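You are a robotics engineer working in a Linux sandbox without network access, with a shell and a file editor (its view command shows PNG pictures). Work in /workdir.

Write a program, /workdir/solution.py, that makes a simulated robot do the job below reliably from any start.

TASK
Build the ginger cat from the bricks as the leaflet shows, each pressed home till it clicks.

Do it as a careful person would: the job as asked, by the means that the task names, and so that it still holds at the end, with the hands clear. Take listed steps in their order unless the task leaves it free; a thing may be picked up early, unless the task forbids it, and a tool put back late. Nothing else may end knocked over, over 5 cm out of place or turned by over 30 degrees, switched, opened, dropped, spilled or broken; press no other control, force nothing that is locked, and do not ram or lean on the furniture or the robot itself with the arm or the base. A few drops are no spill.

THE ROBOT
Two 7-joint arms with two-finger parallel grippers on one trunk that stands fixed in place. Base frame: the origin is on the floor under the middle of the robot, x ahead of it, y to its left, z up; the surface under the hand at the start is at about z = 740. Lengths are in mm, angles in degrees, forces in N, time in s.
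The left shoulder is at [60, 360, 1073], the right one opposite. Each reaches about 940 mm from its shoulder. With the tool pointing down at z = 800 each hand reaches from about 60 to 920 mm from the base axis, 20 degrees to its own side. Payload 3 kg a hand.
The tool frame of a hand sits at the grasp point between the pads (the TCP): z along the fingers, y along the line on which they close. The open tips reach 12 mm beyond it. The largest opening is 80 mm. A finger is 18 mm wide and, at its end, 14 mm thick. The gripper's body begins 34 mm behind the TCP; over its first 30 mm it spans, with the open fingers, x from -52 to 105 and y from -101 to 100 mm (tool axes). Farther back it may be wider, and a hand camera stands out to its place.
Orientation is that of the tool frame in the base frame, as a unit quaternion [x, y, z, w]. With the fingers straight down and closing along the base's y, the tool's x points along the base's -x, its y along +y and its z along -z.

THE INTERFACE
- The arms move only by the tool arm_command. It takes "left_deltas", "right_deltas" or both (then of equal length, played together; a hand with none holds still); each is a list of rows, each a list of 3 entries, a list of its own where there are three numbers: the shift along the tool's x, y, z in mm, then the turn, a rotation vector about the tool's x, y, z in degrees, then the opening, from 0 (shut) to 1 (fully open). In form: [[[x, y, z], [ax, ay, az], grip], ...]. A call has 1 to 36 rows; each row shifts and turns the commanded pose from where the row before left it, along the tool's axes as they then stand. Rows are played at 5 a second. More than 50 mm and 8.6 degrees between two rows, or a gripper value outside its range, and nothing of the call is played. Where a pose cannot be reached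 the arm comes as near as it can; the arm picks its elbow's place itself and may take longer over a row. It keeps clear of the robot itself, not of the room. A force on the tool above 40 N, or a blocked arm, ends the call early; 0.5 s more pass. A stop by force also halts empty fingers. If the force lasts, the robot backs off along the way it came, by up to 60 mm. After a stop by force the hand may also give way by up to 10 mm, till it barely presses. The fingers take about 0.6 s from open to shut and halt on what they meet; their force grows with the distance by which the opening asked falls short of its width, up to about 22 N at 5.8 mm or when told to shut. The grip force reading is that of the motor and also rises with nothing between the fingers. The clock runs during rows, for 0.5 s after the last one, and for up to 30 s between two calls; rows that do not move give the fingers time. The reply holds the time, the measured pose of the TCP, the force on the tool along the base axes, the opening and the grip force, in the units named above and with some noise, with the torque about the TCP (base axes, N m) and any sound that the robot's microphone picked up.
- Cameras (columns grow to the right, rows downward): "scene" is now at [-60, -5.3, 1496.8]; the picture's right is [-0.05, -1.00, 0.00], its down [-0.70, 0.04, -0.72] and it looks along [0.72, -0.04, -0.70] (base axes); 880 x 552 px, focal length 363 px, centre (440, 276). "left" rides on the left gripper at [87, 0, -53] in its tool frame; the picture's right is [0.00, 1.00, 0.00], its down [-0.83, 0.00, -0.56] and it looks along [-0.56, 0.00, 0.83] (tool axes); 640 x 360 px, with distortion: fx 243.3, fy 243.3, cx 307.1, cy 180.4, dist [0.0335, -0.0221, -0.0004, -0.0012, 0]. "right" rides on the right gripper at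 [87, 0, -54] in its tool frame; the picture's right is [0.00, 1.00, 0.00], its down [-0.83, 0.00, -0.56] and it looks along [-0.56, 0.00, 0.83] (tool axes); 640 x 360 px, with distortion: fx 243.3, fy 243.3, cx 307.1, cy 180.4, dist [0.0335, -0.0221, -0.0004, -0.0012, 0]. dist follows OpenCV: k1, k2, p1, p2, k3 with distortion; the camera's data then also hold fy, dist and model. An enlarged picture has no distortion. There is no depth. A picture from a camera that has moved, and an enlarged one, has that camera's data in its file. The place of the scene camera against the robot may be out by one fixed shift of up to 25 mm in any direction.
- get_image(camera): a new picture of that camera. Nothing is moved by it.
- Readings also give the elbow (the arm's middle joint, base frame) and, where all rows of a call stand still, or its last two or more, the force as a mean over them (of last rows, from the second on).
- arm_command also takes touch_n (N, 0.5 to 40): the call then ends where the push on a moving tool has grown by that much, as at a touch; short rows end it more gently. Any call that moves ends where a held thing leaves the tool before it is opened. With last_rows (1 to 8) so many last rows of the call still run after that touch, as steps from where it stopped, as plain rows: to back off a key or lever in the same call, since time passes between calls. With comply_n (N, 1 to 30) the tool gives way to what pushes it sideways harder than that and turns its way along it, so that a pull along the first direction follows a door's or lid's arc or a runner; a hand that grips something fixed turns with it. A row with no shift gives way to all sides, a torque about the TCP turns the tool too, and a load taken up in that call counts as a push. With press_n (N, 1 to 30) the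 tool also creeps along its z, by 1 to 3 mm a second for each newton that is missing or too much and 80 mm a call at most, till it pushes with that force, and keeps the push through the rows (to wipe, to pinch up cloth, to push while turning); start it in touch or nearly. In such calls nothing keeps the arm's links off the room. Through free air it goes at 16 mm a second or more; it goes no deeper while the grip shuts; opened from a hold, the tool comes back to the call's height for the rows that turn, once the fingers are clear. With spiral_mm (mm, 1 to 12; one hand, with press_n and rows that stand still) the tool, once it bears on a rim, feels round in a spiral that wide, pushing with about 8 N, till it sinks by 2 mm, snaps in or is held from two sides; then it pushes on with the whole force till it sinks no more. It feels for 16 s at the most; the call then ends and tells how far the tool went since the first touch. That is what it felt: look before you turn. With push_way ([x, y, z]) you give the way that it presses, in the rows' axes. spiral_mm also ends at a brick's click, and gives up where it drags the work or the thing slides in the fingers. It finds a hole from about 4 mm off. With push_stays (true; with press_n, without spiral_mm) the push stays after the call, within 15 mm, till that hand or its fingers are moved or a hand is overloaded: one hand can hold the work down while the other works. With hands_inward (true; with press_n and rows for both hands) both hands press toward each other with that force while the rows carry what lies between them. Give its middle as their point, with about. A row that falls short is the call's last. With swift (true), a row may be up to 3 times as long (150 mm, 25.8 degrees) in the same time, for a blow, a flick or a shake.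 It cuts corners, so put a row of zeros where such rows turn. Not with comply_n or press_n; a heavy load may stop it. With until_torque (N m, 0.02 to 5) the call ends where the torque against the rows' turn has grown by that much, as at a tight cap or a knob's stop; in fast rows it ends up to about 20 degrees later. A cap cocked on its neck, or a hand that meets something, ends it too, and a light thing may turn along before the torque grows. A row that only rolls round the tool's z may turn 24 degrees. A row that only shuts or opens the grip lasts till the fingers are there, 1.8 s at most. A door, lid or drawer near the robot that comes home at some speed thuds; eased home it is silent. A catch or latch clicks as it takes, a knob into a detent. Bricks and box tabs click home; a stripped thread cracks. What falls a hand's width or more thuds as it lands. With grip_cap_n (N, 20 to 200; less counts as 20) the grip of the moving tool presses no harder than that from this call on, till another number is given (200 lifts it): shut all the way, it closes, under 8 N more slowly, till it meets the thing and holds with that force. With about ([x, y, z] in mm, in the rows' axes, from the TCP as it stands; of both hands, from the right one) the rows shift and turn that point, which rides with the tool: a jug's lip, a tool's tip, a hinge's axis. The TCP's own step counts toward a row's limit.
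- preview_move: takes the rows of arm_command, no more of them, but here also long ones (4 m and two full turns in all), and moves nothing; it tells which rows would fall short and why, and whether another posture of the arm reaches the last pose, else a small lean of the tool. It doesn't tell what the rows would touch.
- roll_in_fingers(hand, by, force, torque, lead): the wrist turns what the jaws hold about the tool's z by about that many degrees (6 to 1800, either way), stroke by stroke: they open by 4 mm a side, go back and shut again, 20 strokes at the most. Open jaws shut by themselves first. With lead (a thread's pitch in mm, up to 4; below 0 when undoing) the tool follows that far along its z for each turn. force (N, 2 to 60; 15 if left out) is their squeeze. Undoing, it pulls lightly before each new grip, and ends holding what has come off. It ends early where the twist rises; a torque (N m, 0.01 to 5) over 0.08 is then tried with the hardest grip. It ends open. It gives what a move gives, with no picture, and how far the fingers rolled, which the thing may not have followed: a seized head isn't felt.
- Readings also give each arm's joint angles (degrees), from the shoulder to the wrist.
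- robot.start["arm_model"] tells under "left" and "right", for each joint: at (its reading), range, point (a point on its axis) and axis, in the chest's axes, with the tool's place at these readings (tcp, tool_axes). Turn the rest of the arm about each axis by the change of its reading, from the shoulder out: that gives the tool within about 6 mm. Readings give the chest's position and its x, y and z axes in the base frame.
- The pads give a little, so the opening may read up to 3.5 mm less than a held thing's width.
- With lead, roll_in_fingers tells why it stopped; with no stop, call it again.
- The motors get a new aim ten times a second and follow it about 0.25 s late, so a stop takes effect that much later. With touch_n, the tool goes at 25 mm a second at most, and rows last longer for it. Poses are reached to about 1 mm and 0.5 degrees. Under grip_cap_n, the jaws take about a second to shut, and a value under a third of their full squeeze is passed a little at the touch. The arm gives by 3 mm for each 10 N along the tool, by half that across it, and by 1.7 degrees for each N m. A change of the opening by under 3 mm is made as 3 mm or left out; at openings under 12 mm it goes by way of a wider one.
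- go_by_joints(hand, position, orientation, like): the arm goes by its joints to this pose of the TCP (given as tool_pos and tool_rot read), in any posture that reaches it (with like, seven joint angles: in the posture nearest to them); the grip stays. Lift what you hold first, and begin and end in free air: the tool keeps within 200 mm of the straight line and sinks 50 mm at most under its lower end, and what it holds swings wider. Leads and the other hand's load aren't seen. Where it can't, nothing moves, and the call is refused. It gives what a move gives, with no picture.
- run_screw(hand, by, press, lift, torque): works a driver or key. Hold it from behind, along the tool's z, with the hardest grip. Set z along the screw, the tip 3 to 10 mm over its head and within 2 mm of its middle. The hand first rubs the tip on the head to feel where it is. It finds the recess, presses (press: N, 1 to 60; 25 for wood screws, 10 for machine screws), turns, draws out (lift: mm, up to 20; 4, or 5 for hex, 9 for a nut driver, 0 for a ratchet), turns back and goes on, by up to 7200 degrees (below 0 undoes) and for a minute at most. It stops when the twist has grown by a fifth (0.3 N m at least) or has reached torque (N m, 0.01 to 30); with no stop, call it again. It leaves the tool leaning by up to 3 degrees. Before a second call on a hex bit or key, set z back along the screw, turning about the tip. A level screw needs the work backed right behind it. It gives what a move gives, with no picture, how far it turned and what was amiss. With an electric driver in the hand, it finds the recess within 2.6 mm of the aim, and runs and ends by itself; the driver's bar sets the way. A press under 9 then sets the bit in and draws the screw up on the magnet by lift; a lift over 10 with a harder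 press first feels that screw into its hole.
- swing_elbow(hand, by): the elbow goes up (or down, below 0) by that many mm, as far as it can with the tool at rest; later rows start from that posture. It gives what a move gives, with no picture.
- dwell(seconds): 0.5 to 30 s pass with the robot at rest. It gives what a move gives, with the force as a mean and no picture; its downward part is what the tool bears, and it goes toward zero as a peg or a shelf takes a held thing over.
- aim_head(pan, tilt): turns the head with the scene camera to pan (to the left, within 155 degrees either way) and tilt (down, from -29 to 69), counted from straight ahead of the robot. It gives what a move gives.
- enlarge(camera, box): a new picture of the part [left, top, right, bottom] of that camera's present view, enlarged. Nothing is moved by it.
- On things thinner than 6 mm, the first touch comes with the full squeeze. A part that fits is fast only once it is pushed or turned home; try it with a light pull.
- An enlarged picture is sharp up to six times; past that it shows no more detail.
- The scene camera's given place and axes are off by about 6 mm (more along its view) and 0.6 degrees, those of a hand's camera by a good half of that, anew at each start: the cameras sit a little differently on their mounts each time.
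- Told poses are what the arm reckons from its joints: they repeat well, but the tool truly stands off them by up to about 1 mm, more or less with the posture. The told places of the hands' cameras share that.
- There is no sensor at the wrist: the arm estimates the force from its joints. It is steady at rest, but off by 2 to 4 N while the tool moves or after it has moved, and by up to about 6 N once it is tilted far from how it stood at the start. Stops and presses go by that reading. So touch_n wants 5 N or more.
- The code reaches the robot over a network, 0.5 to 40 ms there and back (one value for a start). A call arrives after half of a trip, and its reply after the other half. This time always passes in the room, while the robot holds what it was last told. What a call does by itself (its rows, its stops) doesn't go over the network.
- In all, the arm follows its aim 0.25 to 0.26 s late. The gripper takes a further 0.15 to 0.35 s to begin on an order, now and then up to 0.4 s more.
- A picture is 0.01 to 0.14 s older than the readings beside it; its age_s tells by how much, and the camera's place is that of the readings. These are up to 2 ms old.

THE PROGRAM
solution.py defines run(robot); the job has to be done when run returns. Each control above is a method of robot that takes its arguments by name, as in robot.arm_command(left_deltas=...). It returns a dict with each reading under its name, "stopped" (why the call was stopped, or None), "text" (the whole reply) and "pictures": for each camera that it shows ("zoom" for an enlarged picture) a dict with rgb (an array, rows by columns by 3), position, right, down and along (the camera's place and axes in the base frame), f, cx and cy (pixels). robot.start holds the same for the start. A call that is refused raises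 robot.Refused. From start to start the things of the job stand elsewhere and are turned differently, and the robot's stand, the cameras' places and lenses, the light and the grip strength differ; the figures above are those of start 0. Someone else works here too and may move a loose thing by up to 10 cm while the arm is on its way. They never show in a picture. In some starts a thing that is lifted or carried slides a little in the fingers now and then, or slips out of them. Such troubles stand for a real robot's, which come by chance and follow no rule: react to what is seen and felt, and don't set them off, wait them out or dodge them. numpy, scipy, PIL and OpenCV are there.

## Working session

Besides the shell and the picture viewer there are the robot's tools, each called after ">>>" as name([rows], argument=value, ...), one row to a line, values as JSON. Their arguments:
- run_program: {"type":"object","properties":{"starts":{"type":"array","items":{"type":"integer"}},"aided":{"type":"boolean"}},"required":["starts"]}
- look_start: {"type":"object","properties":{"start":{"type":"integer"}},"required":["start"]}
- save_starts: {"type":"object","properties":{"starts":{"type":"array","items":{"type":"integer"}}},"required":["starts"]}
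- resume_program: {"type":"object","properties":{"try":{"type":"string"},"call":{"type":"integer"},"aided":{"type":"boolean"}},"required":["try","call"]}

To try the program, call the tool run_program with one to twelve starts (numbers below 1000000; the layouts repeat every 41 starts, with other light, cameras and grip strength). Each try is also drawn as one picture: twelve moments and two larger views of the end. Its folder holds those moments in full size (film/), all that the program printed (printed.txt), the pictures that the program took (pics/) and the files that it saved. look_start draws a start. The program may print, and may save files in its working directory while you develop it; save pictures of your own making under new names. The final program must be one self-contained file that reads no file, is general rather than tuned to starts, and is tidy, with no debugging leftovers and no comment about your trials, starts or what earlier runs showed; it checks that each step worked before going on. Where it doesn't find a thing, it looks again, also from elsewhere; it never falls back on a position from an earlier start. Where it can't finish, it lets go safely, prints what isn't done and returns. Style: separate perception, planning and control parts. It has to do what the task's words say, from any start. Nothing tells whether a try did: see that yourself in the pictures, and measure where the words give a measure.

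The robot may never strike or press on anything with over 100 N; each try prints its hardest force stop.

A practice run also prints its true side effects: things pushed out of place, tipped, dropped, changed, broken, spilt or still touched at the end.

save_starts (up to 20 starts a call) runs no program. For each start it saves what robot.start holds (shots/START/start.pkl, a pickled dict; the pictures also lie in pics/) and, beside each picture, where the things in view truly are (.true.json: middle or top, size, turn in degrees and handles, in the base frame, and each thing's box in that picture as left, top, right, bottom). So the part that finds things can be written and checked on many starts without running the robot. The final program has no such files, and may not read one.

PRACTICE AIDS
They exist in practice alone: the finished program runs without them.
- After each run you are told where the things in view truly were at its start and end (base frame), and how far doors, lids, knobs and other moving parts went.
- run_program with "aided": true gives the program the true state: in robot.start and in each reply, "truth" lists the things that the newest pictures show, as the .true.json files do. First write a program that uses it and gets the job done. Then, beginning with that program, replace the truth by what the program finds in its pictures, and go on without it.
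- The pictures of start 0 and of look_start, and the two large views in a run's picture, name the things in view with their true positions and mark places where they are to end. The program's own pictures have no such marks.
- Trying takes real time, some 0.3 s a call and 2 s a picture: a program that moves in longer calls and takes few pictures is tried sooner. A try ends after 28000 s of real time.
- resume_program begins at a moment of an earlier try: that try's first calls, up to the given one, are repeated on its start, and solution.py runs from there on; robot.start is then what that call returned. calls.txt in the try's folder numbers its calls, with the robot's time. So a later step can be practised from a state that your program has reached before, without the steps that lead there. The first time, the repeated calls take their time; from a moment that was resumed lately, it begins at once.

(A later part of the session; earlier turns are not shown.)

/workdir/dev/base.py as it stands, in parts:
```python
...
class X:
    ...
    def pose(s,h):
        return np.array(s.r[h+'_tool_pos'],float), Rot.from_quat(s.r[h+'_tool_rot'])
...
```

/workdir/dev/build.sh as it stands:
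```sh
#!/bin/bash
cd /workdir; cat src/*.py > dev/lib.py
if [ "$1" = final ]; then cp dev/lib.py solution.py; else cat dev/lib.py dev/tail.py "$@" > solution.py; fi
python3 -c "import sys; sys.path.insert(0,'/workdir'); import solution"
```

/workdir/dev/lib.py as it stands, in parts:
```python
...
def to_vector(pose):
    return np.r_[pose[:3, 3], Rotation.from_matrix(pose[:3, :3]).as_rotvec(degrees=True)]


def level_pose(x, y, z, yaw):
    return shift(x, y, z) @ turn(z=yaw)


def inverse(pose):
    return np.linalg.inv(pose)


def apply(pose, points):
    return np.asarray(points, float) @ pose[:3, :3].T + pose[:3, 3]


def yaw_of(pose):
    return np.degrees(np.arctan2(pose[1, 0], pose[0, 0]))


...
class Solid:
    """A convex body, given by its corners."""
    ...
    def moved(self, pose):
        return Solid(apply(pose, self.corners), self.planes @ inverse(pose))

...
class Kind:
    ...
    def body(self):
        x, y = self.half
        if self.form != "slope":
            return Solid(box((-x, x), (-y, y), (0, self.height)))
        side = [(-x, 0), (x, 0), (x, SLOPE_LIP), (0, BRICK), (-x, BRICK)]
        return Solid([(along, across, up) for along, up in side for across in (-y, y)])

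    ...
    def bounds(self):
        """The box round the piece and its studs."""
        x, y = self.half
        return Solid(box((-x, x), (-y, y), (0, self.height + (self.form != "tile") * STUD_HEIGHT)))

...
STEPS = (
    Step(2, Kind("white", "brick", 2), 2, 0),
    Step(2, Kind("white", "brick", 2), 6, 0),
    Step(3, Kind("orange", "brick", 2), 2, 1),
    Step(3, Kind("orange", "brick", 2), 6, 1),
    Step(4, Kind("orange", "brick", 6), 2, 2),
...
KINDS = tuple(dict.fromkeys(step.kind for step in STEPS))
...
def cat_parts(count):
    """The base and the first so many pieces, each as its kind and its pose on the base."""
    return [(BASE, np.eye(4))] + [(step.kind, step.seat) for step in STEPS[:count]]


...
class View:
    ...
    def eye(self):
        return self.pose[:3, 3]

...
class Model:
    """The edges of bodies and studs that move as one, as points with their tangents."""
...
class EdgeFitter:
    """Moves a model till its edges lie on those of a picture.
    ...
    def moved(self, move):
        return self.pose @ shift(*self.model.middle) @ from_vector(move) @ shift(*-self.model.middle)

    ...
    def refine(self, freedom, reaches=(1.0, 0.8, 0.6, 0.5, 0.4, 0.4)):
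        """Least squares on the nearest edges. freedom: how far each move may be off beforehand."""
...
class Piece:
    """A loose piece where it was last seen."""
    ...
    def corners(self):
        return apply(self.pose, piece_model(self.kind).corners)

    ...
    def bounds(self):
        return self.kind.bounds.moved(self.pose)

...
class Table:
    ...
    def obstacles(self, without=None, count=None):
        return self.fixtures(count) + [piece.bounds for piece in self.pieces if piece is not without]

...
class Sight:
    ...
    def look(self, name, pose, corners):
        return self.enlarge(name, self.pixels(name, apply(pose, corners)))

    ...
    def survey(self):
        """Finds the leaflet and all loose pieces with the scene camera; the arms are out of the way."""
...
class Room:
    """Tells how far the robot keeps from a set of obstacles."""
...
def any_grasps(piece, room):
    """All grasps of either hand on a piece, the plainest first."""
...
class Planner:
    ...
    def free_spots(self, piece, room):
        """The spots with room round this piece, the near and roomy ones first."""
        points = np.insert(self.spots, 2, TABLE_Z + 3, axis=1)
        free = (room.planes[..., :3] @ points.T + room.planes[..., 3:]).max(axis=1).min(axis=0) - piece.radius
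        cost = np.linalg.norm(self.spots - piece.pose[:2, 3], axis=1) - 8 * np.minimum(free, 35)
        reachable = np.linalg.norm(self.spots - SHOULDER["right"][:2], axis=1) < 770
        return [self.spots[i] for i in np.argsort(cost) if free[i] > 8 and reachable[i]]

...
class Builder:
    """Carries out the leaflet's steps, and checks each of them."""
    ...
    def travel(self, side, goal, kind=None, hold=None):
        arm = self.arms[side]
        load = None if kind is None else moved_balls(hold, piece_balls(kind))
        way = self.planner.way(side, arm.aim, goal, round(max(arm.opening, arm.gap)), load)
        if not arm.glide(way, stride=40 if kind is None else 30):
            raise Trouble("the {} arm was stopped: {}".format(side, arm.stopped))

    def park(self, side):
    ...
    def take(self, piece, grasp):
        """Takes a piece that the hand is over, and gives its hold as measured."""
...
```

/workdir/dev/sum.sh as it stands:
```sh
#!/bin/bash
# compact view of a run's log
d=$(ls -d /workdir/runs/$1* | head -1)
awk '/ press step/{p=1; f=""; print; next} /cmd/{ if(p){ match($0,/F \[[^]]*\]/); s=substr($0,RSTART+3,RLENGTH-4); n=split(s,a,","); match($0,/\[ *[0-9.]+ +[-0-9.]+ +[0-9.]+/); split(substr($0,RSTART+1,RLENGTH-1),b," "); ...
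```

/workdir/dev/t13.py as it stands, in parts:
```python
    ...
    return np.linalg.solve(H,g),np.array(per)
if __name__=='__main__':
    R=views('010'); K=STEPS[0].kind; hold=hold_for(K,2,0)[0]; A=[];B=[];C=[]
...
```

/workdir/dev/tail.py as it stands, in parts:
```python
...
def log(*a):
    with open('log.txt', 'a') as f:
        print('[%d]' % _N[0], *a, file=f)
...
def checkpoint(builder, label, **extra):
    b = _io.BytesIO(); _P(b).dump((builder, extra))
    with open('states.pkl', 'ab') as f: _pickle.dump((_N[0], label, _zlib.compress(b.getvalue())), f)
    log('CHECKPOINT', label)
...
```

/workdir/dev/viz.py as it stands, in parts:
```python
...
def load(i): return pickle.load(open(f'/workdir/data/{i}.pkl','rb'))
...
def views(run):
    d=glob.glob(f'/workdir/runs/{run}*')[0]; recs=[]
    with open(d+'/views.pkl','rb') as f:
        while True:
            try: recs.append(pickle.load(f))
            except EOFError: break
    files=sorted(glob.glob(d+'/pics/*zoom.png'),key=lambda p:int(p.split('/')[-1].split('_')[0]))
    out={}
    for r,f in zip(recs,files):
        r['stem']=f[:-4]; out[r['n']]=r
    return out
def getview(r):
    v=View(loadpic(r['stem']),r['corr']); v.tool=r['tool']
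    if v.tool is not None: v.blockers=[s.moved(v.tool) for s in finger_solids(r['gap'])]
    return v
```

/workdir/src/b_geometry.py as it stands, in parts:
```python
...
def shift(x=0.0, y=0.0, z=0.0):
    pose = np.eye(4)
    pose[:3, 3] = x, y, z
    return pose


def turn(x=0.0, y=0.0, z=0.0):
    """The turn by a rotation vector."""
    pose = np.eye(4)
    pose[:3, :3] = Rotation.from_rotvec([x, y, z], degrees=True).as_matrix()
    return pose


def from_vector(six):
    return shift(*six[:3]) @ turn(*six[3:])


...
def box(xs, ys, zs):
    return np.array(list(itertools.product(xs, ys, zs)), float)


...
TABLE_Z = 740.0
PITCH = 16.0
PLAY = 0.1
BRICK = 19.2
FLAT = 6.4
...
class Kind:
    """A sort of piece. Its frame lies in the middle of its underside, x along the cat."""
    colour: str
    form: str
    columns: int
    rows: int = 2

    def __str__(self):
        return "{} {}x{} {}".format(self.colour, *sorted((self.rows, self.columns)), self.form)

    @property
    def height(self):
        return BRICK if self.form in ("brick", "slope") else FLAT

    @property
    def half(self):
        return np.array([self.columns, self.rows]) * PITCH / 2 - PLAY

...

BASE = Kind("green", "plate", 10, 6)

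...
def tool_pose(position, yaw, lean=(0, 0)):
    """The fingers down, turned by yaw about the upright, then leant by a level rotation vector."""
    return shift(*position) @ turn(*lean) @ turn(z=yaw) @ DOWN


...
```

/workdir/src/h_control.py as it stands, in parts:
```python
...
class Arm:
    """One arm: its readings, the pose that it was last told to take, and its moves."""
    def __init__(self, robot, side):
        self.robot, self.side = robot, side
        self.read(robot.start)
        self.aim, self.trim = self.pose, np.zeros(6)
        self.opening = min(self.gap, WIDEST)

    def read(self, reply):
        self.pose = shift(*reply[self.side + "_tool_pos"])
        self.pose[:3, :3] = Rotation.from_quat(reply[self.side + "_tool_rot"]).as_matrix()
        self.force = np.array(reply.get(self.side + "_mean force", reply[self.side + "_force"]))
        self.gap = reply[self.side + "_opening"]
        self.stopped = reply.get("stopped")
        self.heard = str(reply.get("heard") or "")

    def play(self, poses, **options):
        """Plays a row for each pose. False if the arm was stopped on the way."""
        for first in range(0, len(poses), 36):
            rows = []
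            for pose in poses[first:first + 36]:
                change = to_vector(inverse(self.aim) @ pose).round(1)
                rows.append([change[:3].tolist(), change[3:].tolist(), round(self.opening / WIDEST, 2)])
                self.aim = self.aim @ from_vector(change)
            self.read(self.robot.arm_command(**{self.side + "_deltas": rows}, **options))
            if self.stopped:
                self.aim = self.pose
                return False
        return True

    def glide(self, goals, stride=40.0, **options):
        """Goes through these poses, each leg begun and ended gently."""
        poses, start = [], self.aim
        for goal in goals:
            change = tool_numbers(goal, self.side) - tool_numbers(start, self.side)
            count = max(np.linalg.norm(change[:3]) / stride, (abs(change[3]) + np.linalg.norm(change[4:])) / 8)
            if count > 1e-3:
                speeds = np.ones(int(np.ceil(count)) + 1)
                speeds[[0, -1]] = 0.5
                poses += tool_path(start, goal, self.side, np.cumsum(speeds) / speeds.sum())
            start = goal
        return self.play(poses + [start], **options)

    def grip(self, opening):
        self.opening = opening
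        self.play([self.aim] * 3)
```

View /tmp/m.png

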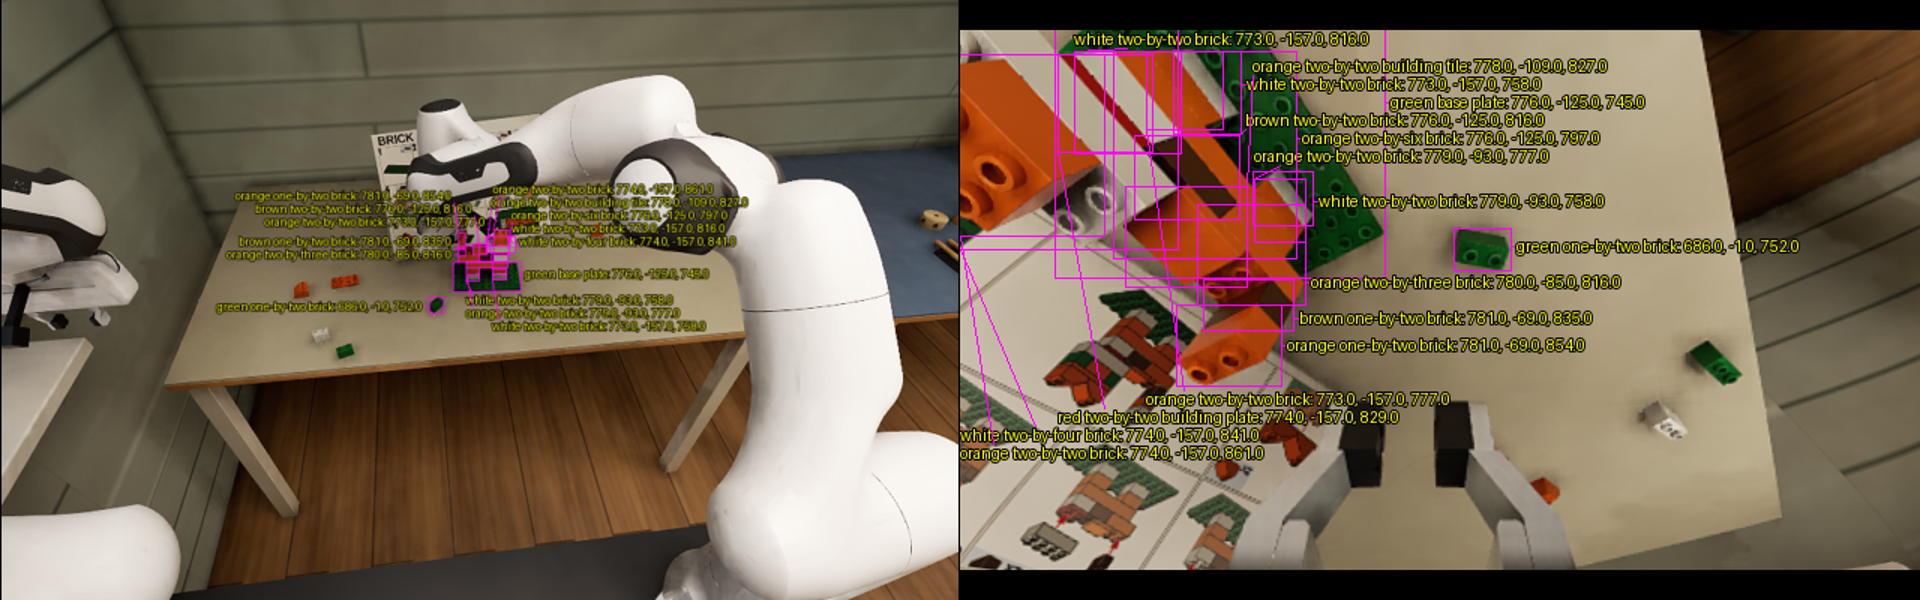

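```bash
cd /workdir && cat > dev/t16.py <<'E'
from viz import *
import lib, sys
def seats(run):
    d=glob.glob(f'/workdir/runs/{run}*')[0]; out=[]
    with open(d+'/seats.pkl','rb') as f:
        while True:
            try: out.append(pickle.load(f))
            except EOFError: break
    return out
cases=[]
for run in sys.argv[1:]:
    R=views(run); S=seats(run)
    for a,s in zip(S,S[1:]):
        v=getview(R[s['n']]); st=STEPS[s['step']]
        rel=to_vector(inverse(s['base']@st.seat)@v.tool@s['hold'])
        if abs(rel[2])<1: cases.append((run,v,st,s,a,getview(R[a['n']])))
def mk(kind,seat,dh,db,dt):
    c=kind.body.corners.copy(); c[:,:2]-=np.sign(c[:,:2])*dh; c[:,2]+=np.where(c[:,2]==0,db,-dt)
    return Solid(c).moved(seat)
def models(dh,db,dt):
    P={k:Model([mk(k,np.eye(4),dh,db,dt)],k.studs) for k in KINDS}
    C={n:Model([mk(k,s,dh if i else 0,0,0) for i,(k,s) in enumerate(cat_parts(n))],np.vstack([apply(s,k.studs) for k,s in cat_parts(n)])) for n in {STEPS.index(c[2]) for c in cases}}
    return P,C
def fit(v,st,s,P,C,fz,ft,base):
    fing=v.blockers[:4]; n=STEPS.index(st)
    v.blockers=fing+[k.bounds.moved(s['base']@q) for k,q in cat_parts(n)]
    h=EdgeFitter(v,P[st.kind],v.tool@s['hold']).refine((3,1,3,.5,.5,.5)).pose
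    v.blockers=fing+[st.kind.bounds.moved(h)]
    c=EdgeFitter(v,C[n],base).refine((9,9,fz,ft,ft,9)).pose
    return h,c
if __name__=='__main__':
  for dims in ((0,0,0),(0.1,0,0),(0.15,0.2,0),(0.15,0,0.2),(0.15,0.2,0.2),(0.25,0.2,0)):
    P,C=models(*dims)
    for fz,ft,level in ((1,.3,0),(1,.01,1),(0.05,.01,1),(0.001,.001,1)):
        out=[]
        for run,v,st,s,a,va in cases:
            b=s['base']
            if level: b=level_pose(*b[:2,3],740,yaw_of(b))
            h,c=fit(v,st,s,P,C,fz,ft,b); out.append(np.r_[to_vector(inverse(c@st.seat)@h)[:3],c[2,3]-740])
        out=np.array(out); print(dims,fz,ft,level,out.mean(0),out.std(0))
E
cd dev && python3 t16.py 015 016
```

```text
(0, 0, 0) 1 0.3 0 [-0.44  0.06 -0.07 -0.31] [0.41 0.06 0.29 0.46]
(0, 0, 0) 1 0.01 1 [-0.5   0.07 -0.01 -0.37] [0.4  0.12 0.26 0.46]
(0, 0, 0) 0.05 0.01 1 [-0.76  0.1  -0.36 -0.02] [0.58 0.11 0.54 0.05]
(0, 0, 0) 0.001 0.001 1 [-0.78  0.1  -0.38 -0.  ] [0.6  0.11 0.57 0.  ]
(0.1, 0, 0) 1 0.3 0 [-0.17  0.05  0.04 -0.19] [0.38 0.06 0.24 0.43]
(0.1, 0, 0) 1 0.01 1 [-0.19  0.08  0.12 -0.28] [0.32 0.11 0.22 0.44]
(0.1, 0, 0) 0.05 0.01 1 [-0.39  0.11 -0.14 -0.02] [0.54 0.12 0.49 0.05]
(0.1, 0, 0) 0.001 0.001 1 [-0.41  0.11 -0.16 -0.  ] [0.55 0.12 0.52 0.  ]
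(0.15, 0.2, 0) 1 0.3 0 [ 0.02  0.06  0.12 -0.15] [0.36 0.08 0.23 0.4 ]
(0.15, 0.2, 0) 1 0.01 1 [-0.05  0.08  0.19 -0.23] [0.31 0.12 0.24 0.43]
(0.15, 0.2, 0) 0.05 0.01 1 [-0.18  0.11 -0.03 -0.01] [0.53 0.12 0.48 0.05]
(0.15, 0.2, 0) 0.001 0.001 1 [-0.2   0.11 -0.04 -0.  ] [0.55 0.12 0.51 0.  ]
(0.15, 0, 0.2) 1 0.3 0 [ 0.07  0.07  0.17 -0.15] [0.46 0.09 0.29 0.4 ]
(0.15, 0, 0.2) 1 0.01 1 [ 0.01  0.09  0.24 -0.23] [0.4  0.12 0.28 0.43]
(0.15, 0, 0.2) 0.05 0.01 1 [-0.13  0.12  0.02 -0.01] [0.6  0.12 0.51 0.05]
(0.15, 0, 0.2) 0.001 0.001 1 [-0.15  0.11  0.01 -0.  ] [0.62 0.13 0.54 0.  ]
(0.15, 0.2, 0.2) 1 0.3 0 [ 0.09  0.07  0.19 -0.15] [0.45 0.09 0.27 0.4 ]
(0.15, 0.2, 0.2) 1 0.01 1 [ 0.02  0.09  0.25 -0.23] [0.39 0.13 0.28 0.43]
(0.15, 0.2, 0.2) 0.05 0.01 1 [-0.11  0.12  0.03 -0.01] [0.61 0.13 0.52 0.05]
(0.15, 0.2, 0.2) 0.001 0.001 1 [-0.13  0.11  0.02 -0.  ] [0.62 0.13 0.55 0.  ]
(0.25, 0.2, 0) 1 0.3 0 [ 0.35  0.11  0.31 -0.14] [0.51 0.14 0.37 0.41]
(0.25, 0.2, 0) 1 0.01 1 [ 0.22  0.08  0.31 -0.17] [0.56 0.14 0.46 0.41]
(0.25, 0.2, 0) 0.05 0.01 1 [ 0.13  0.09  0.16 -0.01] [0.61 0.14 0.48 0.05]
(0.25, 0.2, 0) 0.001 0.001 1 [ 0.13  0.09  0.15 -0.  ] [0.62 0.14 0.51 0.  ]
```

```bash
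cd /workdir && grep -A2 " take " runs/016_start41/log.txt | grep -v '^--' | sed -E 's/ +/ /g; s/.*<grasp/<grasp/; s/F \[.*//' | awk 'NR%3!=2' | paste - - | cut -c1-170; sed -n '/^\[56\]/,/^\[78\]/p' runs/016_start41/log.txt | grep cmd | sed -E 's/ +/ /g' | cut -c1-120
```

```text
<grasp right [ 625.25 -205.76 758.9 93.29 -0. -0. ] open 44 cost 0.8>	[33] cmd r 11 t72 [ 625.2 -205.7 758.5 93.32 -0.09 0.24] 
<grasp right [ 662.91 -316.48 758.9 100.37 -0. 0. ] open 44 cost 1.0>	[51] cmd r 11 t103 [ 663.1 -316.2 758.3 100.55 -0.15 -0.18] 
<grasp right [ 604.8 -431.69 758.9 21.03 -0. 0. ] open 44 cost 1.0>	[87] cmd r 10 t178 [ 605.4 -431.1 758.9 20.73 0.09 0.13] 
<grasp left [790.14 28.28 755.53 32.29 8.01 -12.68] open 44 cost 10.7>	[112] cmd l 11 t232 [789.9 29.4 755.3 32.11 8.16 -12.97] 
<grasp left [769.23 8.62 758.9 -52.89 0. 0. ] open 44 cost 3.2>	[128] cmd l 10 t261 [769.2 8.5 759.2 -53.13 -0.05 -0.1 ] 
<grasp right [ 648.11 -111.54 758.9 36.87 -0. 0. ] open 44 cost 0.6>	[141] cmd r 10 t287 [ 646.2 -110.6 758.4 37.45 -0.14 -0.29] 
<grasp right [ 791.62 -344.66 758.9 94.24 -0. -0. ] open 44 cost 0.9>	[159] cmd r 10 t318 [ 791.3 -343. 758.7 94.46 -0.08 -0.08] 
<grasp right [ 711.96 -401.96 758.9 86.91 -0. 0. ] open 44 cost 0.7>	[177] cmd r 10 t352 [ 711.5 -400.9 758.8 87.25 -0.08 -0.08] 
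<grasp right [ 754.77 -244.29 758.9 92.46 -0. 0. ] open 44 cost 0.8>	[195] cmd r 11 t382 [ 753.6 -242.7 758.8 92.59 -0.24 0.08] 
<grasp right [612.63 -26.43 758.9 80.59 -0. 0. ] open 44 cost 0.5>	[213] cmd r 10 t413 [609.8 -25.3 758.2 81.24 -0.09 -0.07] 
<grasp right [ 608.8 -265.25 753.6 101.65 -0. 0. ] open 44 cost 1.0>	[231] cmd r 11 t445 [ 607.8 -264.1 753. 101.93 -0.07 -0.09] 
<grasp right [ 616.7 -367.15 753.6 84.43 -0. -0. ] open 44 cost 0.6>	[249] cmd r 11 t476 [ 616.7 -366.2 753.1 84.57 -0.33 -0.15] 
<grasp left [718.28 178.65 758.9 -77.77 0. 0. ] open 44 cost 3.2>	[268] cmd l 11 t515 [717.8 178.7 758.8 -77.5 0.07 0.09] 
<grasp right [603.9 22.97 758.9 102.36 -0. -0. ] open 44 cost 1.1>	[281] cmd r 10 t541 [601.2 23.3 757.7 102.34 0.16 0.02] 
<grasp right [ 575.34 -167.28 758.9 14.7 -0. -0. ] open 44 cost 1.1>	[299] cmd r 11 t574 [ 574. -166.8 757.9 14.95 0.21 0.14] 
<grasp left [795.33 117.94 758.9 -2.52 -0. 0. ] open 44 cost 3.2>	[318] cmd l 10 t612 [795.3 118.2 758.8 -2.41 -0.22 0.23] 
<grasp right [677.94 96.65 758.9 87.3 -0. 0. ] open 44 cost 0.7>	[331] cmd r 10 t637 [674.9 97.7 757.7 87.73 0. 0.16] 
<grasp right [697.82 23.68 758.9 -11.3 -0. 0. ] open 44 cost 1.8>	[355] cmd r 10 t684 [695.2 25.3 757.8 -10.78 0.12 0.1 ] 
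<grasp right [609.85 118.53 758.9 8.24 -0. 0. ] open 44 cost 1.3>	[379] cmd r 10 t730 [607.2 119.3 757.8 8.6 -0.11 -0.12] 
[57] cmd r 10 t112 [ 765.8 -142.6 775.1 87.25 -0.17 -0.48] F [1.4, 2.3, 0.6] o 31.0 20.7 {'touch_n': 9.0} 
[59] cmd r 4 t114 [ 765.8 -142.7 771.5 87.25 -0.17 -0.48] F [1.4, 0.7, 0.5] o 31.0 20.4 
[60] cmd r 31 t120 [ 767.5 -143.2 769.1 86.76 -0.42 -0.39] F [-0.2, -1.1, 6.8] o 31.0 20.7 
[61] cmd r 8 t122 [ 767.9 -143.1 768.8 86.92 -0.33 -0.32] F [-4.33, -2.77, 17.26] o 31.0 21.2 
[62] cmd r 5 t124 [ 767.7 -143. 768.9 86.76 -0.42 -0.39] F [0.2, -0.8, 5.4] o 31.0 20.9 
[63] cmd r 5 t125 [ 766.3 -142.7 774.6 87.32 -0.49 -0.31] F [0.6, 0.1, 0.6] o 31.0 20.6 
[65] cmd r 4 t127 [ 767. -143.9 771.3 86.76 -0.5 -0.31] F [0.6, -0.3, 0.6] o 31.0 20.9 
[66] cmd r 31 t134 [ 768. -142.9 769. 87.25 -0.43 -0.88] F [0.0, -0.6, 4.5] o 31.0 21.0 
[67] cmd r 10 t136 [ 768.8 -142.7 768.7 87.25 -0.35 -0.96] F [-2.46, -0.85, 17.28] o 31.0 21.0 
[68] cmd r 6 t138 [ 767.8 -143.1 768.8 87.25 -0.74 -0.55] F [1.6, -0.3, 3.0] o 31.0 20.5 
[69] cmd r 5 t139 [ 766.7 -142.6 774.2 87.32 -0.74 -0.39] F [0.5, -2.0, -1.2] o 31.0 21.1 
[71] cmd r 4 t141 [ 767.4 -143. 770.7 87.81 -0.84 -1.28] F [3.0, -0.6, -0.2] o 31.0 21.0 
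[72] cmd r 31 t148 [ 768. -143.8 768.7 87.41 -0.59 -1.04] F [2.0, -0.9, 3.4] o 31.0 20.8 
[73] cmd r 12 t150 [ 769.4 -143.2 768.8 87.41 -0.59 -1.2 ] F [-4.83, -3.84, 22.24] o 31.2 20.9 
[74] cmd r 6 t152 [ 767.6 -143.4 768.6 87.41 -0.75 -1.04] F [2.1, 1.3, 2.3] o 31.2 21.2 
[75] cmd r 5 t154 [ 766.6 -143.1 774.2 87.41 -0.75 -1.04] F [1.1, 1.1, -1.8] o 31.2 21.0 
[77] cmd r 4 t155 [ 764.7 -144.4 771.7 87.41 -0.75 -1.04] F [0.7, 1.6, -1.0] o 31.2 20.5 
[78] cmd r 31 t162 [ 765.2 -144.5 767.6 87. -0.84 -1.28] F [0.9, -1.5, 2.2] o 31.2 20.7 
```

```bash
cd /workdir && python3 - <<'E'
s=open('src/b_geometry.py').read()
s=s.replace('PLAY = 0.1\n','')
s=s.replace('''    rows: int = 2

    def __str__''','''    rows: int = 2
    bevel: float = 0.25

    def __str__''')
s=s.replace('PITCH / 2 - PLAY','PITCH / 2 - self.bevel').replace('Kind("green", "plate", 10, 6)','Kind("green", "plate", 10, 6, 0.0)')
open('src/b_geometry.py','w').write(s)
s=open('src/h_control.py').read()
s=s.replace('self.aim, self.trim = self.pose, np.zeros(6)','self.aim = self.pose')
s=s.replace('''        return self.play(poses + [start], **options)
''','''        far = np.linalg.norm(start[:3, 3] - self.aim[:3, 3]) > 20
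        arrived = self.play(poses + [start], **options)
        if arrived and far:
            self.aim = self.aim @ from_vector(0.35 * to_vector(inverse(self.aim) @ self.pose))
        return arrived
''')
open('src/h_control.py','w').write(s)
s=open('dev/tail.py').read()
s+='''_play = Arm.play
def _pl(self, poses, **o):
    r = _play(self, poses, **o); e = to_vector(inverse(poses[-1]) @ self.pose)
    log('      err', self.pose[:3, 3] - poses[-1][:3, 3], e[3:]); return r
Arm.play = _pl
'''
open('dev/tail.py','w').write(s)
E
sed -i 's/\/ press step\/{p=1/\/      err\/{next} \/ press step\/{p=1/' dev/sum.sh
cat > dev/x5.py <<'E'

def _work(self):
    table=self.table; rng=np.random.default_rng(int(table.base[0,3]*10)); arm=self.arms['right']
    checkpoint(self,'surveyed')
    order=list(table.pieces); rng.shuffle(order); done=[]; spots=[]
    order.sort(key=lambda p: p.kind.form=='brick' and p.kind.columns==2)
    for piece in order:
        if len(done)>=4: break
        if piece not in table.pieces: continue
        room=Room(table.obstacles(piece))
        gs=[g for g in any_grasps(piece,room) if g.side=='right']
        if not gs: continue
        want=rng.choice([-15,0]); g=min(gs,key=lambda g:abs(np.degrees(np.arcsin(-g.tool[2,0]))*-1-want)+g.cost*0.2)
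        onplate=len(done)==3
        free=self.planner.free_spots(piece,room)
        free=[s for s in free if s[0]<720 and np.linalg.norm(s-table.base[:2,3])>130] 
        if not free: continue
        spot=apply(table.base,[rng.uniform(-60,60),rng.uniform(-55,-25),0])[:2] if onplate else free[0]
        az=np.degrees(np.arctan2(spot[1]+360,spot[0]-60))
        pitch=rng.uniform(0,60) if onplate else rng.uniform(70,105)
        goal=tool_pose((*spot,TABLE_Z+rng.uniform(85,110)),az+rng.uniform(140,180))@turn(y=pitch)
        try:
            hold=self.take(piece,g)
            self.travel('right',goal,piece.kind,hold)
            log('DROP',piece.kind,pitch,spot,to_vector(inverse(goal)@arm.pose))
            arm.grip(70)
            table.pieces.append(Piece(Kind('red','brick',4,4),level_pose(*spot,TABLE_Z,0)))
            done.append(piece)
            for yaw,back in ((150,0),(az,60)):
                self.travel('right',tool_pose((spot[0]-back,spot[1],TABLE_Z+110),yaw))
                table.pieces,keep=[],table.pieces
                self.sight.look('right',shift(*spot,TABLE_Z),box((-70,70),(-70,70),[0])); log('LOOK',piece.kind)
                table.pieces=keep
        except Trouble: arm.grip(70)
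    self.park('right'); self.sight.survey()
Builder.work=_work
E
dev/build.sh dev/x5.py
```

```text
(no output)
```

>>> run_program(starts=[6,8,9,11,12,13,14,15])

```text
start 6: the program ran to its end; ended at 110 s after 49 calls; force stops 1, the hardest at 44 N; side effects: brick cat is still touched; picture: runs/017_start6/film.png
truly, at the start (base frame, mm): green base plate middle [695.0, -127.0, 745.0], turned -105.0 degrees; white two-by-two brick middle [845.0, -151.0, 752.0], turned 98.0 degrees; white two-by-two brick middle [725.0, -422.0, 752.0], turned -110.0 degrees; orange two-by-two brick middle [579.0, -470.0, 752.0], turned -102.0 degrees; orange two-by-two brick middle [717.0, 72.0, 752.0], turned -73.0 degrees; orange two-by-six brick middle [855.0, -376.0, 752.0], turned 112.0 degrees; orange two-by-three brick middle [834.0, 31.0, 752.0], turned -57.0 degrees; brown two-by-two brick middle [779.0, -292.0, 752.0], turned -122.0 degrees; white two-by-two brick middle [611.0, -317.0, 752.0], turned 91.0 degrees; orange two-by-two building tile middle [598.0, -377.0, 743.0], turned 92.0 degrees; red two-by-two building plate middle [673.0, -328.0, 745.0], turned -78.0 degrees; brown one-by-two brick middle [702.0, -261.0, 752.0], turned -124.0 degrees; white two-by-four brick middle [716.0, 184.0, 752.0], turned -103.0 degrees; orange one-by-two brick middle [640.0, 13.0, 752.0], turned -80.0 degrees; orange two-by-two brick middle [793.0, 175.0, 752.0], turned 100.0 degrees; green one-by-two brick middle [584.0, 50.0, 752.0], turned -70.0 degrees
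truly, at the end (base frame, mm): green base plate middle [695.0, -127.0, 745.0], turned -105.0 degrees; white two-by-two brick middle [845.0, -151.0, 752.0], turned 98.0 degrees; white two-by-two brick middle [725.0, -422.0, 752.0], turned -110.0 degrees; orange two-by-two brick middle [579.0, -470.0, 752.0], turned -102.0 degrees; orange two-by-two brick middle [717.0, 72.0, 752.0], turned -73.0 degrees; orange two-by-six brick middle [855.0, -376.0, 752.0], turned 112.0 degrees; orange two-by-three brick middle [834.0, 31.0, 752.0], turned -57.0 degrees; brown two-by-two brick middle [779.0, -292.0, 752.0], turned -122.0 degrees; white two-by-two brick middle [611.0, -317.0, 752.0], turned 91.0 degrees; orange two-by-two building tile middle [601.0, -377.0, 743.0], turned 93.0 degrees; red two-by-two building plate middle [673.0, -328.0, 745.0], turned -78.0 degrees; brown one-by-two brick middle [702.0, -261.0, 752.0], turned -124.0 degrees; white two-by-four brick middle [716.0, 184.0, 752.0], turned -103.0 degrees; orange one-by-two brick middle [665.0, 53.0, 748.0], turned -150.0 degrees; orange two-by-two brick middle [793.0, 175.0, 752.0], turned 100.0 degrees; green one-by-two brick middle [582.0, 50.0, 752.0], turned -71.0 degrees
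EXC ValueError('tuple.index(x): x not in tuple')

start 8: the program ran to its end; ended at 105 s after 45 calls; force stops 0; side effects: brick cat is still touched; picture: runs/017_start8/film.png
truly, at the start (base frame, mm): green base plate middle [758.0, -73.0, 745.0], turned -63.0 degrees; white two-by-two brick middle [714.0, -268.0, 752.0], turned 55.0 degrees; white two-by-two brick middle [776.0, -383.0, 752.0], turned -119.0 degrees; orange two-by-two brick middle [726.0, -453.0, 752.0], turned -102.0 degrees; orange two-by-two brick middle [896.0, 88.0, 752.0], turned -71.0 degrees; orange two-by-six brick middle [859.0, -338.0, 752.0], turned 66.0 degrees; orange two-by-three brick middle [623.0, 13.0, 752.0], turned -124.0 degrees; brown two-by-two brick middle [864.0, -228.0, 752.0], turned -98.0 degrees; white two-by-two brick middle [592.0, -340.0, 752.0], turned 100.0 degrees; orange two-by-two building tile middle [650.0, -369.0, 743.0], turned 96.0 degrees; red two-by-two building plate middle [784.0, -315.0, 745.0], turned -102.0 degrees; brown one-by-two brick middle [610.0, -226.0, 752.0], turned -114.0 degrees; white two-by-four brick middle [840.0, 214.0, 752.0], turned -88.0 degrees; orange one-by-two brick middle [679.0, 61.0, 752.0], turned -96.0 degrees; orange two-by-two brick middle [828.0, 64.0, 752.0], turned 112.0 degrees; green one-by-two brick middle [700.0, 124.0, 752.0], turned -80.0 degrees
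truly, at the end (base frame, mm): green base plate middle [758.0, -73.0, 745.0], turned -63.0 degrees; white two-by-two brick middle [714.0, -268.0, 752.0], turned 55.0 degrees; white two-by-two brick middle [776.0, -383.0, 752.0], turned -119.0 degrees; orange two-by-two brick middle [726.0, -453.0, 752.0], turned -102.0 degrees; orange two-by-two brick middle [896.0, 88.0, 752.0], turned -71.0 degrees; orange two-by-six brick middle [859.0, -338.0, 752.0], turned 66.0 degrees; orange two-by-three brick middle [585.0, -17.0, 752.0], turned 168.0 degrees; brown two-by-two brick middle [864.0, -228.0, 752.0], turned -98.0 degrees; white two-by-two brick middle [592.0, -340.0, 752.0], turned 100.0 degrees; orange two-by-two building tile middle [650.0, -369.0, 743.0], turned 96.0 degrees; red two-by-two building plate middle [784.0, -315.0, 745.0], turned -102.0 degrees; brown one-by-two brick middle [610.0, -226.0, 752.0], turned -114.0 degrees; white two-by-four brick middle [840.0, 214.0, 752.0], turned -88.0 degrees; orange one-by-two brick middle [679.0, 61.0, 752.0], turned -96.0 degrees; orange two-by-two brick middle [828.0, 64.0, 752.0], turned 112.0 degrees; green one-by-two brick middle [700.0, 124.0, 752.0], turned -80.0 degrees
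EXC ValueError('tuple.index(x): x not in tuple')

start 9: the program ran to its end; ended at 102 s after 45 calls; force stops 0; side effects: brick cat is still touched; picture: runs/017_start9/film.png
truly, at the start (base frame, mm): green base plate middle [749.0, -135.0, 745.0], turned -111.0 degrees; white two-by-two brick middle [696.0, -268.0, 752.0], turned 93.0 degrees; white two-by-two brick middle [735.0, -409.0, 752.0], turned -87.0 degrees; orange two-by-two brick middle [616.0, -489.0, 752.0], turned -86.0 degrees; orange two-by-two brick middle [858.0, 128.0, 752.0], turned -91.0 degrees; orange two-by-six brick middle [878.0, -314.0, 752.0], turned 103.0 degrees; orange two-by-three brick middle [677.0, 6.0, 752.0], turned -76.0 degrees; brown two-by-two brick middle [900.0, -203.0, 752.0], turned -104.0 degrees; white two-by-two brick middle [603.0, -348.0, 752.0], turned 70.0 degrees; orange two-by-two building tile middle [576.0, -265.0, 743.0], turned 80.0 degrees; red two-by-two building plate middle [636.0, -250.0, 745.0], turned -118.0 degrees; brown one-by-two brick middle [747.0, -269.0, 752.0], turned -70.0 degrees; white two-by-four brick middle [730.0, 176.0, 752.0], turned -104.0 degrees; orange one-by-two brick middle [637.0, 79.0, 752.0], turned -98.0 degrees; orange two-by-two brick middle [798.0, 129.0, 752.0], turned 100.0 degrees; green one-by-two brick middle [673.0, 84.0, 752.0], turned -97.0 degrees
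truly, at the end (base frame, mm): green base plate middle [749.0, -135.0, 745.0], turned -111.0 degrees; white two-by-two brick middle [696.0, -268.0, 752.0], turned 93.0 degrees; white two-by-two brick middle [735.0, -409.0, 752.0], turned -87.0 degrees; orange two-by-two brick middle [858.0, 128.0, 752.0], turned -91.0 degrees; orange two-by-six brick middle [878.0, -314.0, 752.0], turned 103.0 degrees; orange two-by-three brick middle [677.0, 6.0, 752.0], turned -76.0 degrees; brown two-by-two brick middle [900.0, -203.0, 752.0], turned -104.0 degrees; white two-by-two brick middle [603.0, -348.0, 752.0], turned 70.0 degrees; orange two-by-two building tile middle [576.0, -265.0, 743.0], turned 80.0 degrees; red two-by-two building plate middle [636.0, -250.0, 745.0], turned -118.0 degrees; brown one-by-two brick middle [747.0, -269.0, 752.0], turned -70.0 degrees; white two-by-four brick middle [730.0, 176.0, 752.0], turned -104.0 degrees; orange one-by-two brick middle [637.0, 79.0, 752.0], turned -98.0 degrees; orange two-by-two brick middle [798.0, 129.0, 752.0], turned 100.0 degrees; green one-by-two brick middle [673.0, 84.0, 752.0], turned -97.0 degrees; green one-by-two brick middle [624.0, 139.0, 752.0], turned 43.0 degrees
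EXC ValueError('tuple.index(x): x not in tuple')

start 11: the program ran to its end; ended at 108 s after 47 calls; force stops 1, the hardest at 42 N; side effects: brick cat is still touched; picture: runs/017_start11/film.png
truly, at the start (base frame, mm): green base plate middle [718.0, -129.0, 745.0], turned -75.0 degrees; white two-by-two brick middle [729.0, -266.0, 752.0], turned 81.0 degrees; white two-by-two brick middle [750.0, -388.0, 752.0], turned -110.0 degrees; orange two-by-two brick middle [703.0, -457.0, 752.0], turned -111.0 degrees; orange two-by-two brick middle [898.0, 91.0, 752.0], turned -116.0 degrees; orange two-by-six brick middle [898.0, -242.0, 752.0], turned 60.0 degrees; orange two-by-three brick middle [839.0, 84.0, 752.0], turned -79.0 degrees; brown two-by-two brick middle [802.0, -258.0, 752.0], turned -103.0 degrees; white two-by-two brick middle [616.0, -324.0, 752.0], turned 57.0 degrees; orange two-by-two building tile middle [668.0, -397.0, 743.0], turned 97.0 degrees; red two-by-two building plate middle [733.0, -334.0, 745.0], turned -101.0 degrees; brown one-by-two brick middle [619.0, -257.0, 752.0], turned -83.0 degrees; white two-by-four brick middle [718.0, 174.0, 752.0], turned -94.0 degrees; orange one-by-two brick middle [714.0, 95.0, 752.0], turned -58.0 degrees; orange two-by-two brick middle [773.0, 40.0, 752.0], turned 98.0 degrees; green one-by-two brick middle [649.0, 127.0, 752.0], turned -123.0 degrees
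truly, at the end (base frame, mm): green base plate middle [718.0, -129.0, 745.0], turned -75.0 degrees; white two-by-two brick middle [729.0, -266.0, 752.0], turned 81.0 degrees; white two-by-two brick middle [750.0, -388.0, 752.0], turned -110.0 degrees; orange two-by-two brick middle [703.0, -457.0, 752.0], turned -111.0 degrees; orange two-by-two brick middle [898.0, 91.0, 752.0], turned -116.0 degrees; orange two-by-six brick middle [898.0, -242.0, 752.0], turned 60.0 degrees; orange two-by-three brick middle [839.0, 84.0, 752.0], turned -79.0 degrees; brown two-by-two brick middle [802.0, -258.0, 752.0], turned -103.0 degrees; white two-by-two brick middle [616.0, -324.0, 752.0], turned 57.0 degrees; orange two-by-two building tile middle [668.0, -397.0, 743.0], turned 97.0 degrees; red two-by-two building plate middle [733.0, -334.0, 745.0], turned -101.0 degrees; brown one-by-two brick middle [638.0, -256.0, 752.0], turned -82.0 degrees; white two-by-four brick middle [718.0, 174.0, 752.0], turned -94.0 degrees; orange one-by-two brick middle [714.0, 95.0, 752.0], turned -58.0 degrees; orange two-by-two brick middle [773.0, 40.0, 752.0], turned 98.0 degrees; green one-by-two brick middle [668.0, 146.0, 748.0], turned -95.0 degrees
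EXC ValueError('tuple.index(x): x not in tuple')

start 12: the program ran to its end; ended at 5 s after 3 calls; force stops 0; side effects: none; picture: runs/017_start12/film.png
truly, at the start (base frame, mm): green base plate middle [724.0, -127.0, 745.0], turned -72.0 degrees; white two-by-two brick middle [592.0, -190.0, 752.0], turned 64.0 degrees; white two-by-two brick middle [777.0, -389.0, 752.0], turned -112.0 degrees; orange two-by-two brick middle [729.0, -447.0, 752.0], turned -112.0 degrees; orange two-by-two brick middle [717.0, 34.0, 752.0], turned -75.0 degrees; orange two-by-six brick middle [855.0, -299.0, 752.0], turned 107.0 degrees; orange two-by-three brick middle [854.0, 121.0, 752.0], turned -118.0 degrees; brown two-by-two brick middle [869.0, -180.0, 752.0], turned -65.0 degrees; white two-by-two brick middle [720.0, -268.0, 752.0], turned 67.0 degrees; orange two-by-two building tile middle [627.0, -373.0, 743.0], turned 103.0 degrees; red two-by-two building plate middle [640.0, -291.0, 745.0], turned -65.0 degrees; brown one-by-two brick middle [579.0, -260.0, 752.0], turned -103.0 degrees; white two-by-four brick middle [709.0, 171.0, 752.0], turned -80.0 degrees; orange one-by-two brick middle [697.0, 103.0, 752.0], turned -97.0 degrees; orange two-by-two brick middle [817.0, 37.0, 752.0], turned 98.0 degrees; green one-by-two brick middle [653.0, 81.0, 752.0], turned -85.0 degrees
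truly, at the end (base frame, mm): green base plate middle [724.0, -127.0, 745.0], turned -72.0 degrees; white two-by-two brick middle [592.0, -190.0, 752.0], turned 64.0 degrees; white two-by-two brick middle [777.0, -389.0, 752.0], turned -112.0 degrees; orange two-by-two brick middle [729.0, -447.0, 752.0], turned -112.0 degrees; orange two-by-two brick middle [717.0, 34.0, 752.0], turned -75.0 degrees; orange two-by-six brick middle [855.0, -299.0, 752.0], turned 107.0 degrees; orange two-by-three brick middle [854.0, 121.0, 752.0], turned -118.0 degrees; brown two-by-two brick middle [869.0, -180.0, 752.0], turned -65.0 degrees; white two-by-two brick middle [720.0, -268.0, 752.0], turned 67.0 degrees; orange two-by-two building tile middle [627.0, -373.0, 743.0], turned 103.0 degrees; red two-by-two building plate middle [640.0, -291.0, 745.0], turned -65.0 degrees; brown one-by-two brick middle [579.0, -260.0, 752.0], turned -103.0 degrees; white two-by-four brick middle [709.0, 171.0, 752.0], turned -80.0 degrees; orange one-by-two brick middle [697.0, 103.0, 752.0], turned -97.0 degrees; orange two-by-two brick middle [817.0, 37.0, 752.0], turned 98.0 degrees; green one-by-two brick middle [653.0, 81.0, 752.0], turned -85.0 degrees
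EXC Trouble('the base or the leaflet is not in sight')

start 13: the program ran to its end; ended at 103 s after 45 calls; force stops 0; side effects: brick cat is still touched; picture: runs/017_start13/film.png
truly, at the start (base frame, mm): green base plate middle [740.0, -62.0, 745.0], turned -84.0 degrees; white two-by-two brick middle [713.0, -210.0, 752.0], turned 121.0 degrees; white two-by-two brick middle [718.0, -431.0, 752.0], turned -94.0 degrees; orange two-by-two brick middle [585.0, -358.0, 752.0], turned -67.0 degrees; orange two-by-two brick middle [748.0, 105.0, 752.0], turned -92.0 degrees; orange two-by-six brick middle [814.0, -361.0, 752.0], turned 115.0 degrees; orange two-by-three brick middle [603.0, 75.0, 752.0], turned -85.0 degrees; brown two-by-two brick middle [832.0, -243.0, 752.0], turned -95.0 degrees; white two-by-two brick middle [603.0, -206.0, 752.0], turned 123.0 degrees; orange two-by-two building tile middle [647.0, -394.0, 743.0], turned 60.0 degrees; red two-by-two building plate middle [775.0, -257.0, 745.0], turned -101.0 degrees; brown one-by-two brick middle [654.0, -253.0, 752.0], turned -92.0 degrees; white two-by-four brick middle [847.0, 92.0, 752.0], turned -103.0 degrees; orange one-by-two brick middle [574.0, -38.0, 752.0], turned -93.0 degrees; orange two-by-two brick middle [826.0, 177.0, 752.0], turned 117.0 degrees; green one-by-two brick middle [609.0, 136.0, 752.0], turned -80.0 degrees
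truly, at the end (base frame, mm): green base plate middle [740.0, -62.0, 745.0], turned -84.0 degrees; white two-by-two brick middle [713.0, -210.0, 752.0], turned 121.0 degrees; white two-by-two brick middle [718.0, -431.0, 752.0], turned -94.0 degrees; orange two-by-two brick middle [585.0, -358.0, 752.0], turned -67.0 degrees; orange two-by-two brick middle [748.0, 105.0, 752.0], turned -92.0 degrees; orange two-by-six brick middle [814.0, -361.0, 752.0], turned 115.0 degrees; orange two-by-three brick middle [603.0, 75.0, 752.0], turned -85.0 degrees; brown two-by-two brick middle [832.0, -243.0, 752.0], turned -95.0 degrees; white two-by-two brick middle [603.0, -206.0, 752.0], turned 123.0 degrees; orange two-by-two building tile middle [657.0, -343.0, 743.0], turned -19.0 degrees; red two-by-two building plate middle [775.0, -257.0, 745.0], turned -101.0 degrees; brown one-by-two brick middle [654.0, -253.0, 752.0], turned -92.0 degrees; white two-by-four brick middle [847.0, 92.0, 752.0], turned -103.0 degrees; orange one-by-two brick middle [574.0, -38.0, 752.0], turned -93.0 degrees; orange two-by-two brick middle [826.0, 177.0, 752.0], turned 117.0 degrees; green one-by-two brick middle [609.0, 136.0, 752.0], turned -80.0 degrees
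EXC ValueError('tuple.index(x): x not in tuple')

start 14: the program ran to its end; ended at 102 s after 45 calls; force stops 0; side effects: brick cat is still touched; picture: runs/017_start14/film.png
truly, at the start (base frame, mm): green base plate middle [788.0, -127.0, 745.0], turned -72.0 degrees; white two-by-two brick middle [682.0, -213.0, 752.0], turned 101.0 degrees; white two-by-two brick middle [795.0, -364.0, 752.0], turned -95.0 degrees; orange two-by-two brick middle [596.0, -346.0, 752.0], turned -76.0 degrees; orange two-by-two brick middle [785.0, -1.0, 752.0], turned -85.0 degrees; orange two-by-six brick middle [853.0, -356.0, 752.0], turned 86.0 degrees; orange two-by-three brick middle [615.0, -42.0, 752.0], turned -70.0 degrees; brown two-by-two brick middle [781.0, -305.0, 752.0], turned -99.0 degrees; white two-by-two brick middle [719.0, -275.0, 752.0], turned 97.0 degrees; orange two-by-two building tile middle [701.0, -447.0, 743.0], turned 78.0 degrees; red two-by-two building plate middle [615.0, -248.0, 745.0], turned -109.0 degrees; brown one-by-two brick middle [652.0, -160.0, 752.0], turned -103.0 degrees; white two-by-four brick middle [861.0, 174.0, 752.0], turned -63.0 degrees; orange one-by-two brick middle [599.0, 61.0, 752.0], turned -123.0 degrees; orange two-by-two brick middle [701.0, 197.0, 752.0], turned 105.0 degrees; green one-by-two brick middle [709.0, 71.0, 752.0], turned -90.0 degrees
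truly, at the end (base frame, mm): green base plate middle [788.0, -127.0, 745.0], turned -72.0 degrees; white two-by-two brick middle [682.0, -213.0, 752.0], turned 101.0 degrees; white two-by-two brick middle [795.0, -364.0, 752.0], turned -95.0 degrees; orange two-by-two brick middle [596.0, -346.0, 752.0], turned -76.0 degrees; orange two-by-two brick middle [785.0, -1.0, 752.0], turned -85.0 degrees; orange two-by-six brick middle [853.0, -356.0, 752.0], turned 86.0 degrees; orange two-by-three brick middle [615.0, -42.0, 752.0], turned -70.0 degrees; brown two-by-two brick middle [781.0, -305.0, 752.0], turned -99.0 degrees; white two-by-two brick middle [719.0, -275.0, 752.0], turned 97.0 degrees; orange two-by-two building tile middle [701.0, -447.0, 743.0], turned 78.0 degrees; red two-by-two building plate middle [615.0, -248.0, 782.0], turned -109.0 degrees; brown one-by-two brick middle [652.0, -160.0, 752.0], turned -103.0 degrees; white two-by-four brick middle [861.0, 174.0, 752.0], turned -63.0 degrees; orange one-by-two brick middle [599.0, 61.0, 752.0], turned -123.0 degrees; orange two-by-two brick middle [707.0, 198.0, 752.0], turned 101.0 degrees; green one-by-two brick middle [709.0, 71.0, 752.0], turned -90.0 degrees
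EXC ValueError('tuple.index(x): x not in tuple')

start 15: the program ran to its end; ended at 99 s after 45 calls; force stops 0; side effects: brick cat is still touched; picture: runs/017_start15/film.png
truly, at the start (base frame, mm): green base plate middle [742.0, -74.0, 745.0], turned -80.0 degrees; white two-by-two brick middle [611.0, -205.0, 752.0], turned 107.0 degrees; white two-by-two brick middle [717.0, -403.0, 752.0], turned -91.0 degrees; orange two-by-two brick middle [711.0, -461.0, 752.0], turned -95.0 degrees; orange two-by-two brick middle [846.0, 27.0, 752.0], turned -92.0 degrees; orange two-by-six brick middle [814.0, -351.0, 752.0], turned 85.0 degrees; orange two-by-three brick middle [640.0, -12.0, 752.0], turned -69.0 degrees; brown two-by-two brick middle [792.0, -262.0, 752.0], turned -105.0 degrees; white two-by-two brick middle [634.0, -328.0, 752.0], turned 97.0 degrees; orange two-by-two building tile middle [614.0, -401.0, 743.0], turned 81.0 degrees; red two-by-two building plate middle [704.0, -303.0, 745.0], turned -74.0 degrees; brown one-by-two brick middle [702.0, -251.0, 752.0], turned -101.0 degrees; white two-by-four brick middle [724.0, 172.0, 752.0], turned -77.0 degrees; orange one-by-two brick middle [576.0, -37.0, 752.0], turned -109.0 degrees; orange two-by-two brick middle [746.0, 66.0, 752.0], turned 130.0 degrees; green one-by-two brick middle [573.0, 51.0, 752.0], turned -91.0 degrees
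truly, at the end (base frame, mm): green base plate middle [742.0, -74.0, 745.0], turned -80.0 degrees; white two-by-two brick middle [611.0, -205.0, 752.0], turned 107.0 degrees; white two-by-two brick middle [717.0, -403.0, 752.0], turned -91.0 degrees; orange two-by-two brick middle [711.0, -461.0, 752.0], turned -95.0 degrees; orange two-by-two brick middle [846.0, 27.0, 752.0], turned -92.0 degrees; orange two-by-six brick middle [814.0, -351.0, 752.0], turned 85.0 degrees; orange two-by-three brick middle [608.0, 41.0, 752.0], turned -86.0 degrees; brown two-by-two brick middle [792.0, -262.0, 752.0], turned -105.0 degrees; white two-by-two brick middle [634.0, -328.0, 752.0], turned 97.0 degrees; orange two-by-two building tile middle [614.0, -401.0, 743.0], turned 81.0 degrees; red two-by-two building plate middle [704.0, -303.0, 745.0], turned -74.0 degrees; brown one-by-two brick middle [702.0, -251.0, 752.0], turned -101.0 degrees; white two-by-four brick middle [724.0, 172.0, 752.0], turned -77.0 degrees; orange one-by-two brick middle [576.0, -38.0, 787.0], turned -108.0 degrees; orange two-by-two brick middle [746.0, 66.0, 752.0], turned 130.0 degrees; green one-by-two brick middle [559.0, 51.0, 752.0], turned -95.0 degrees
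EXC ValueError('tuple.index(x): x not in tuple')
```

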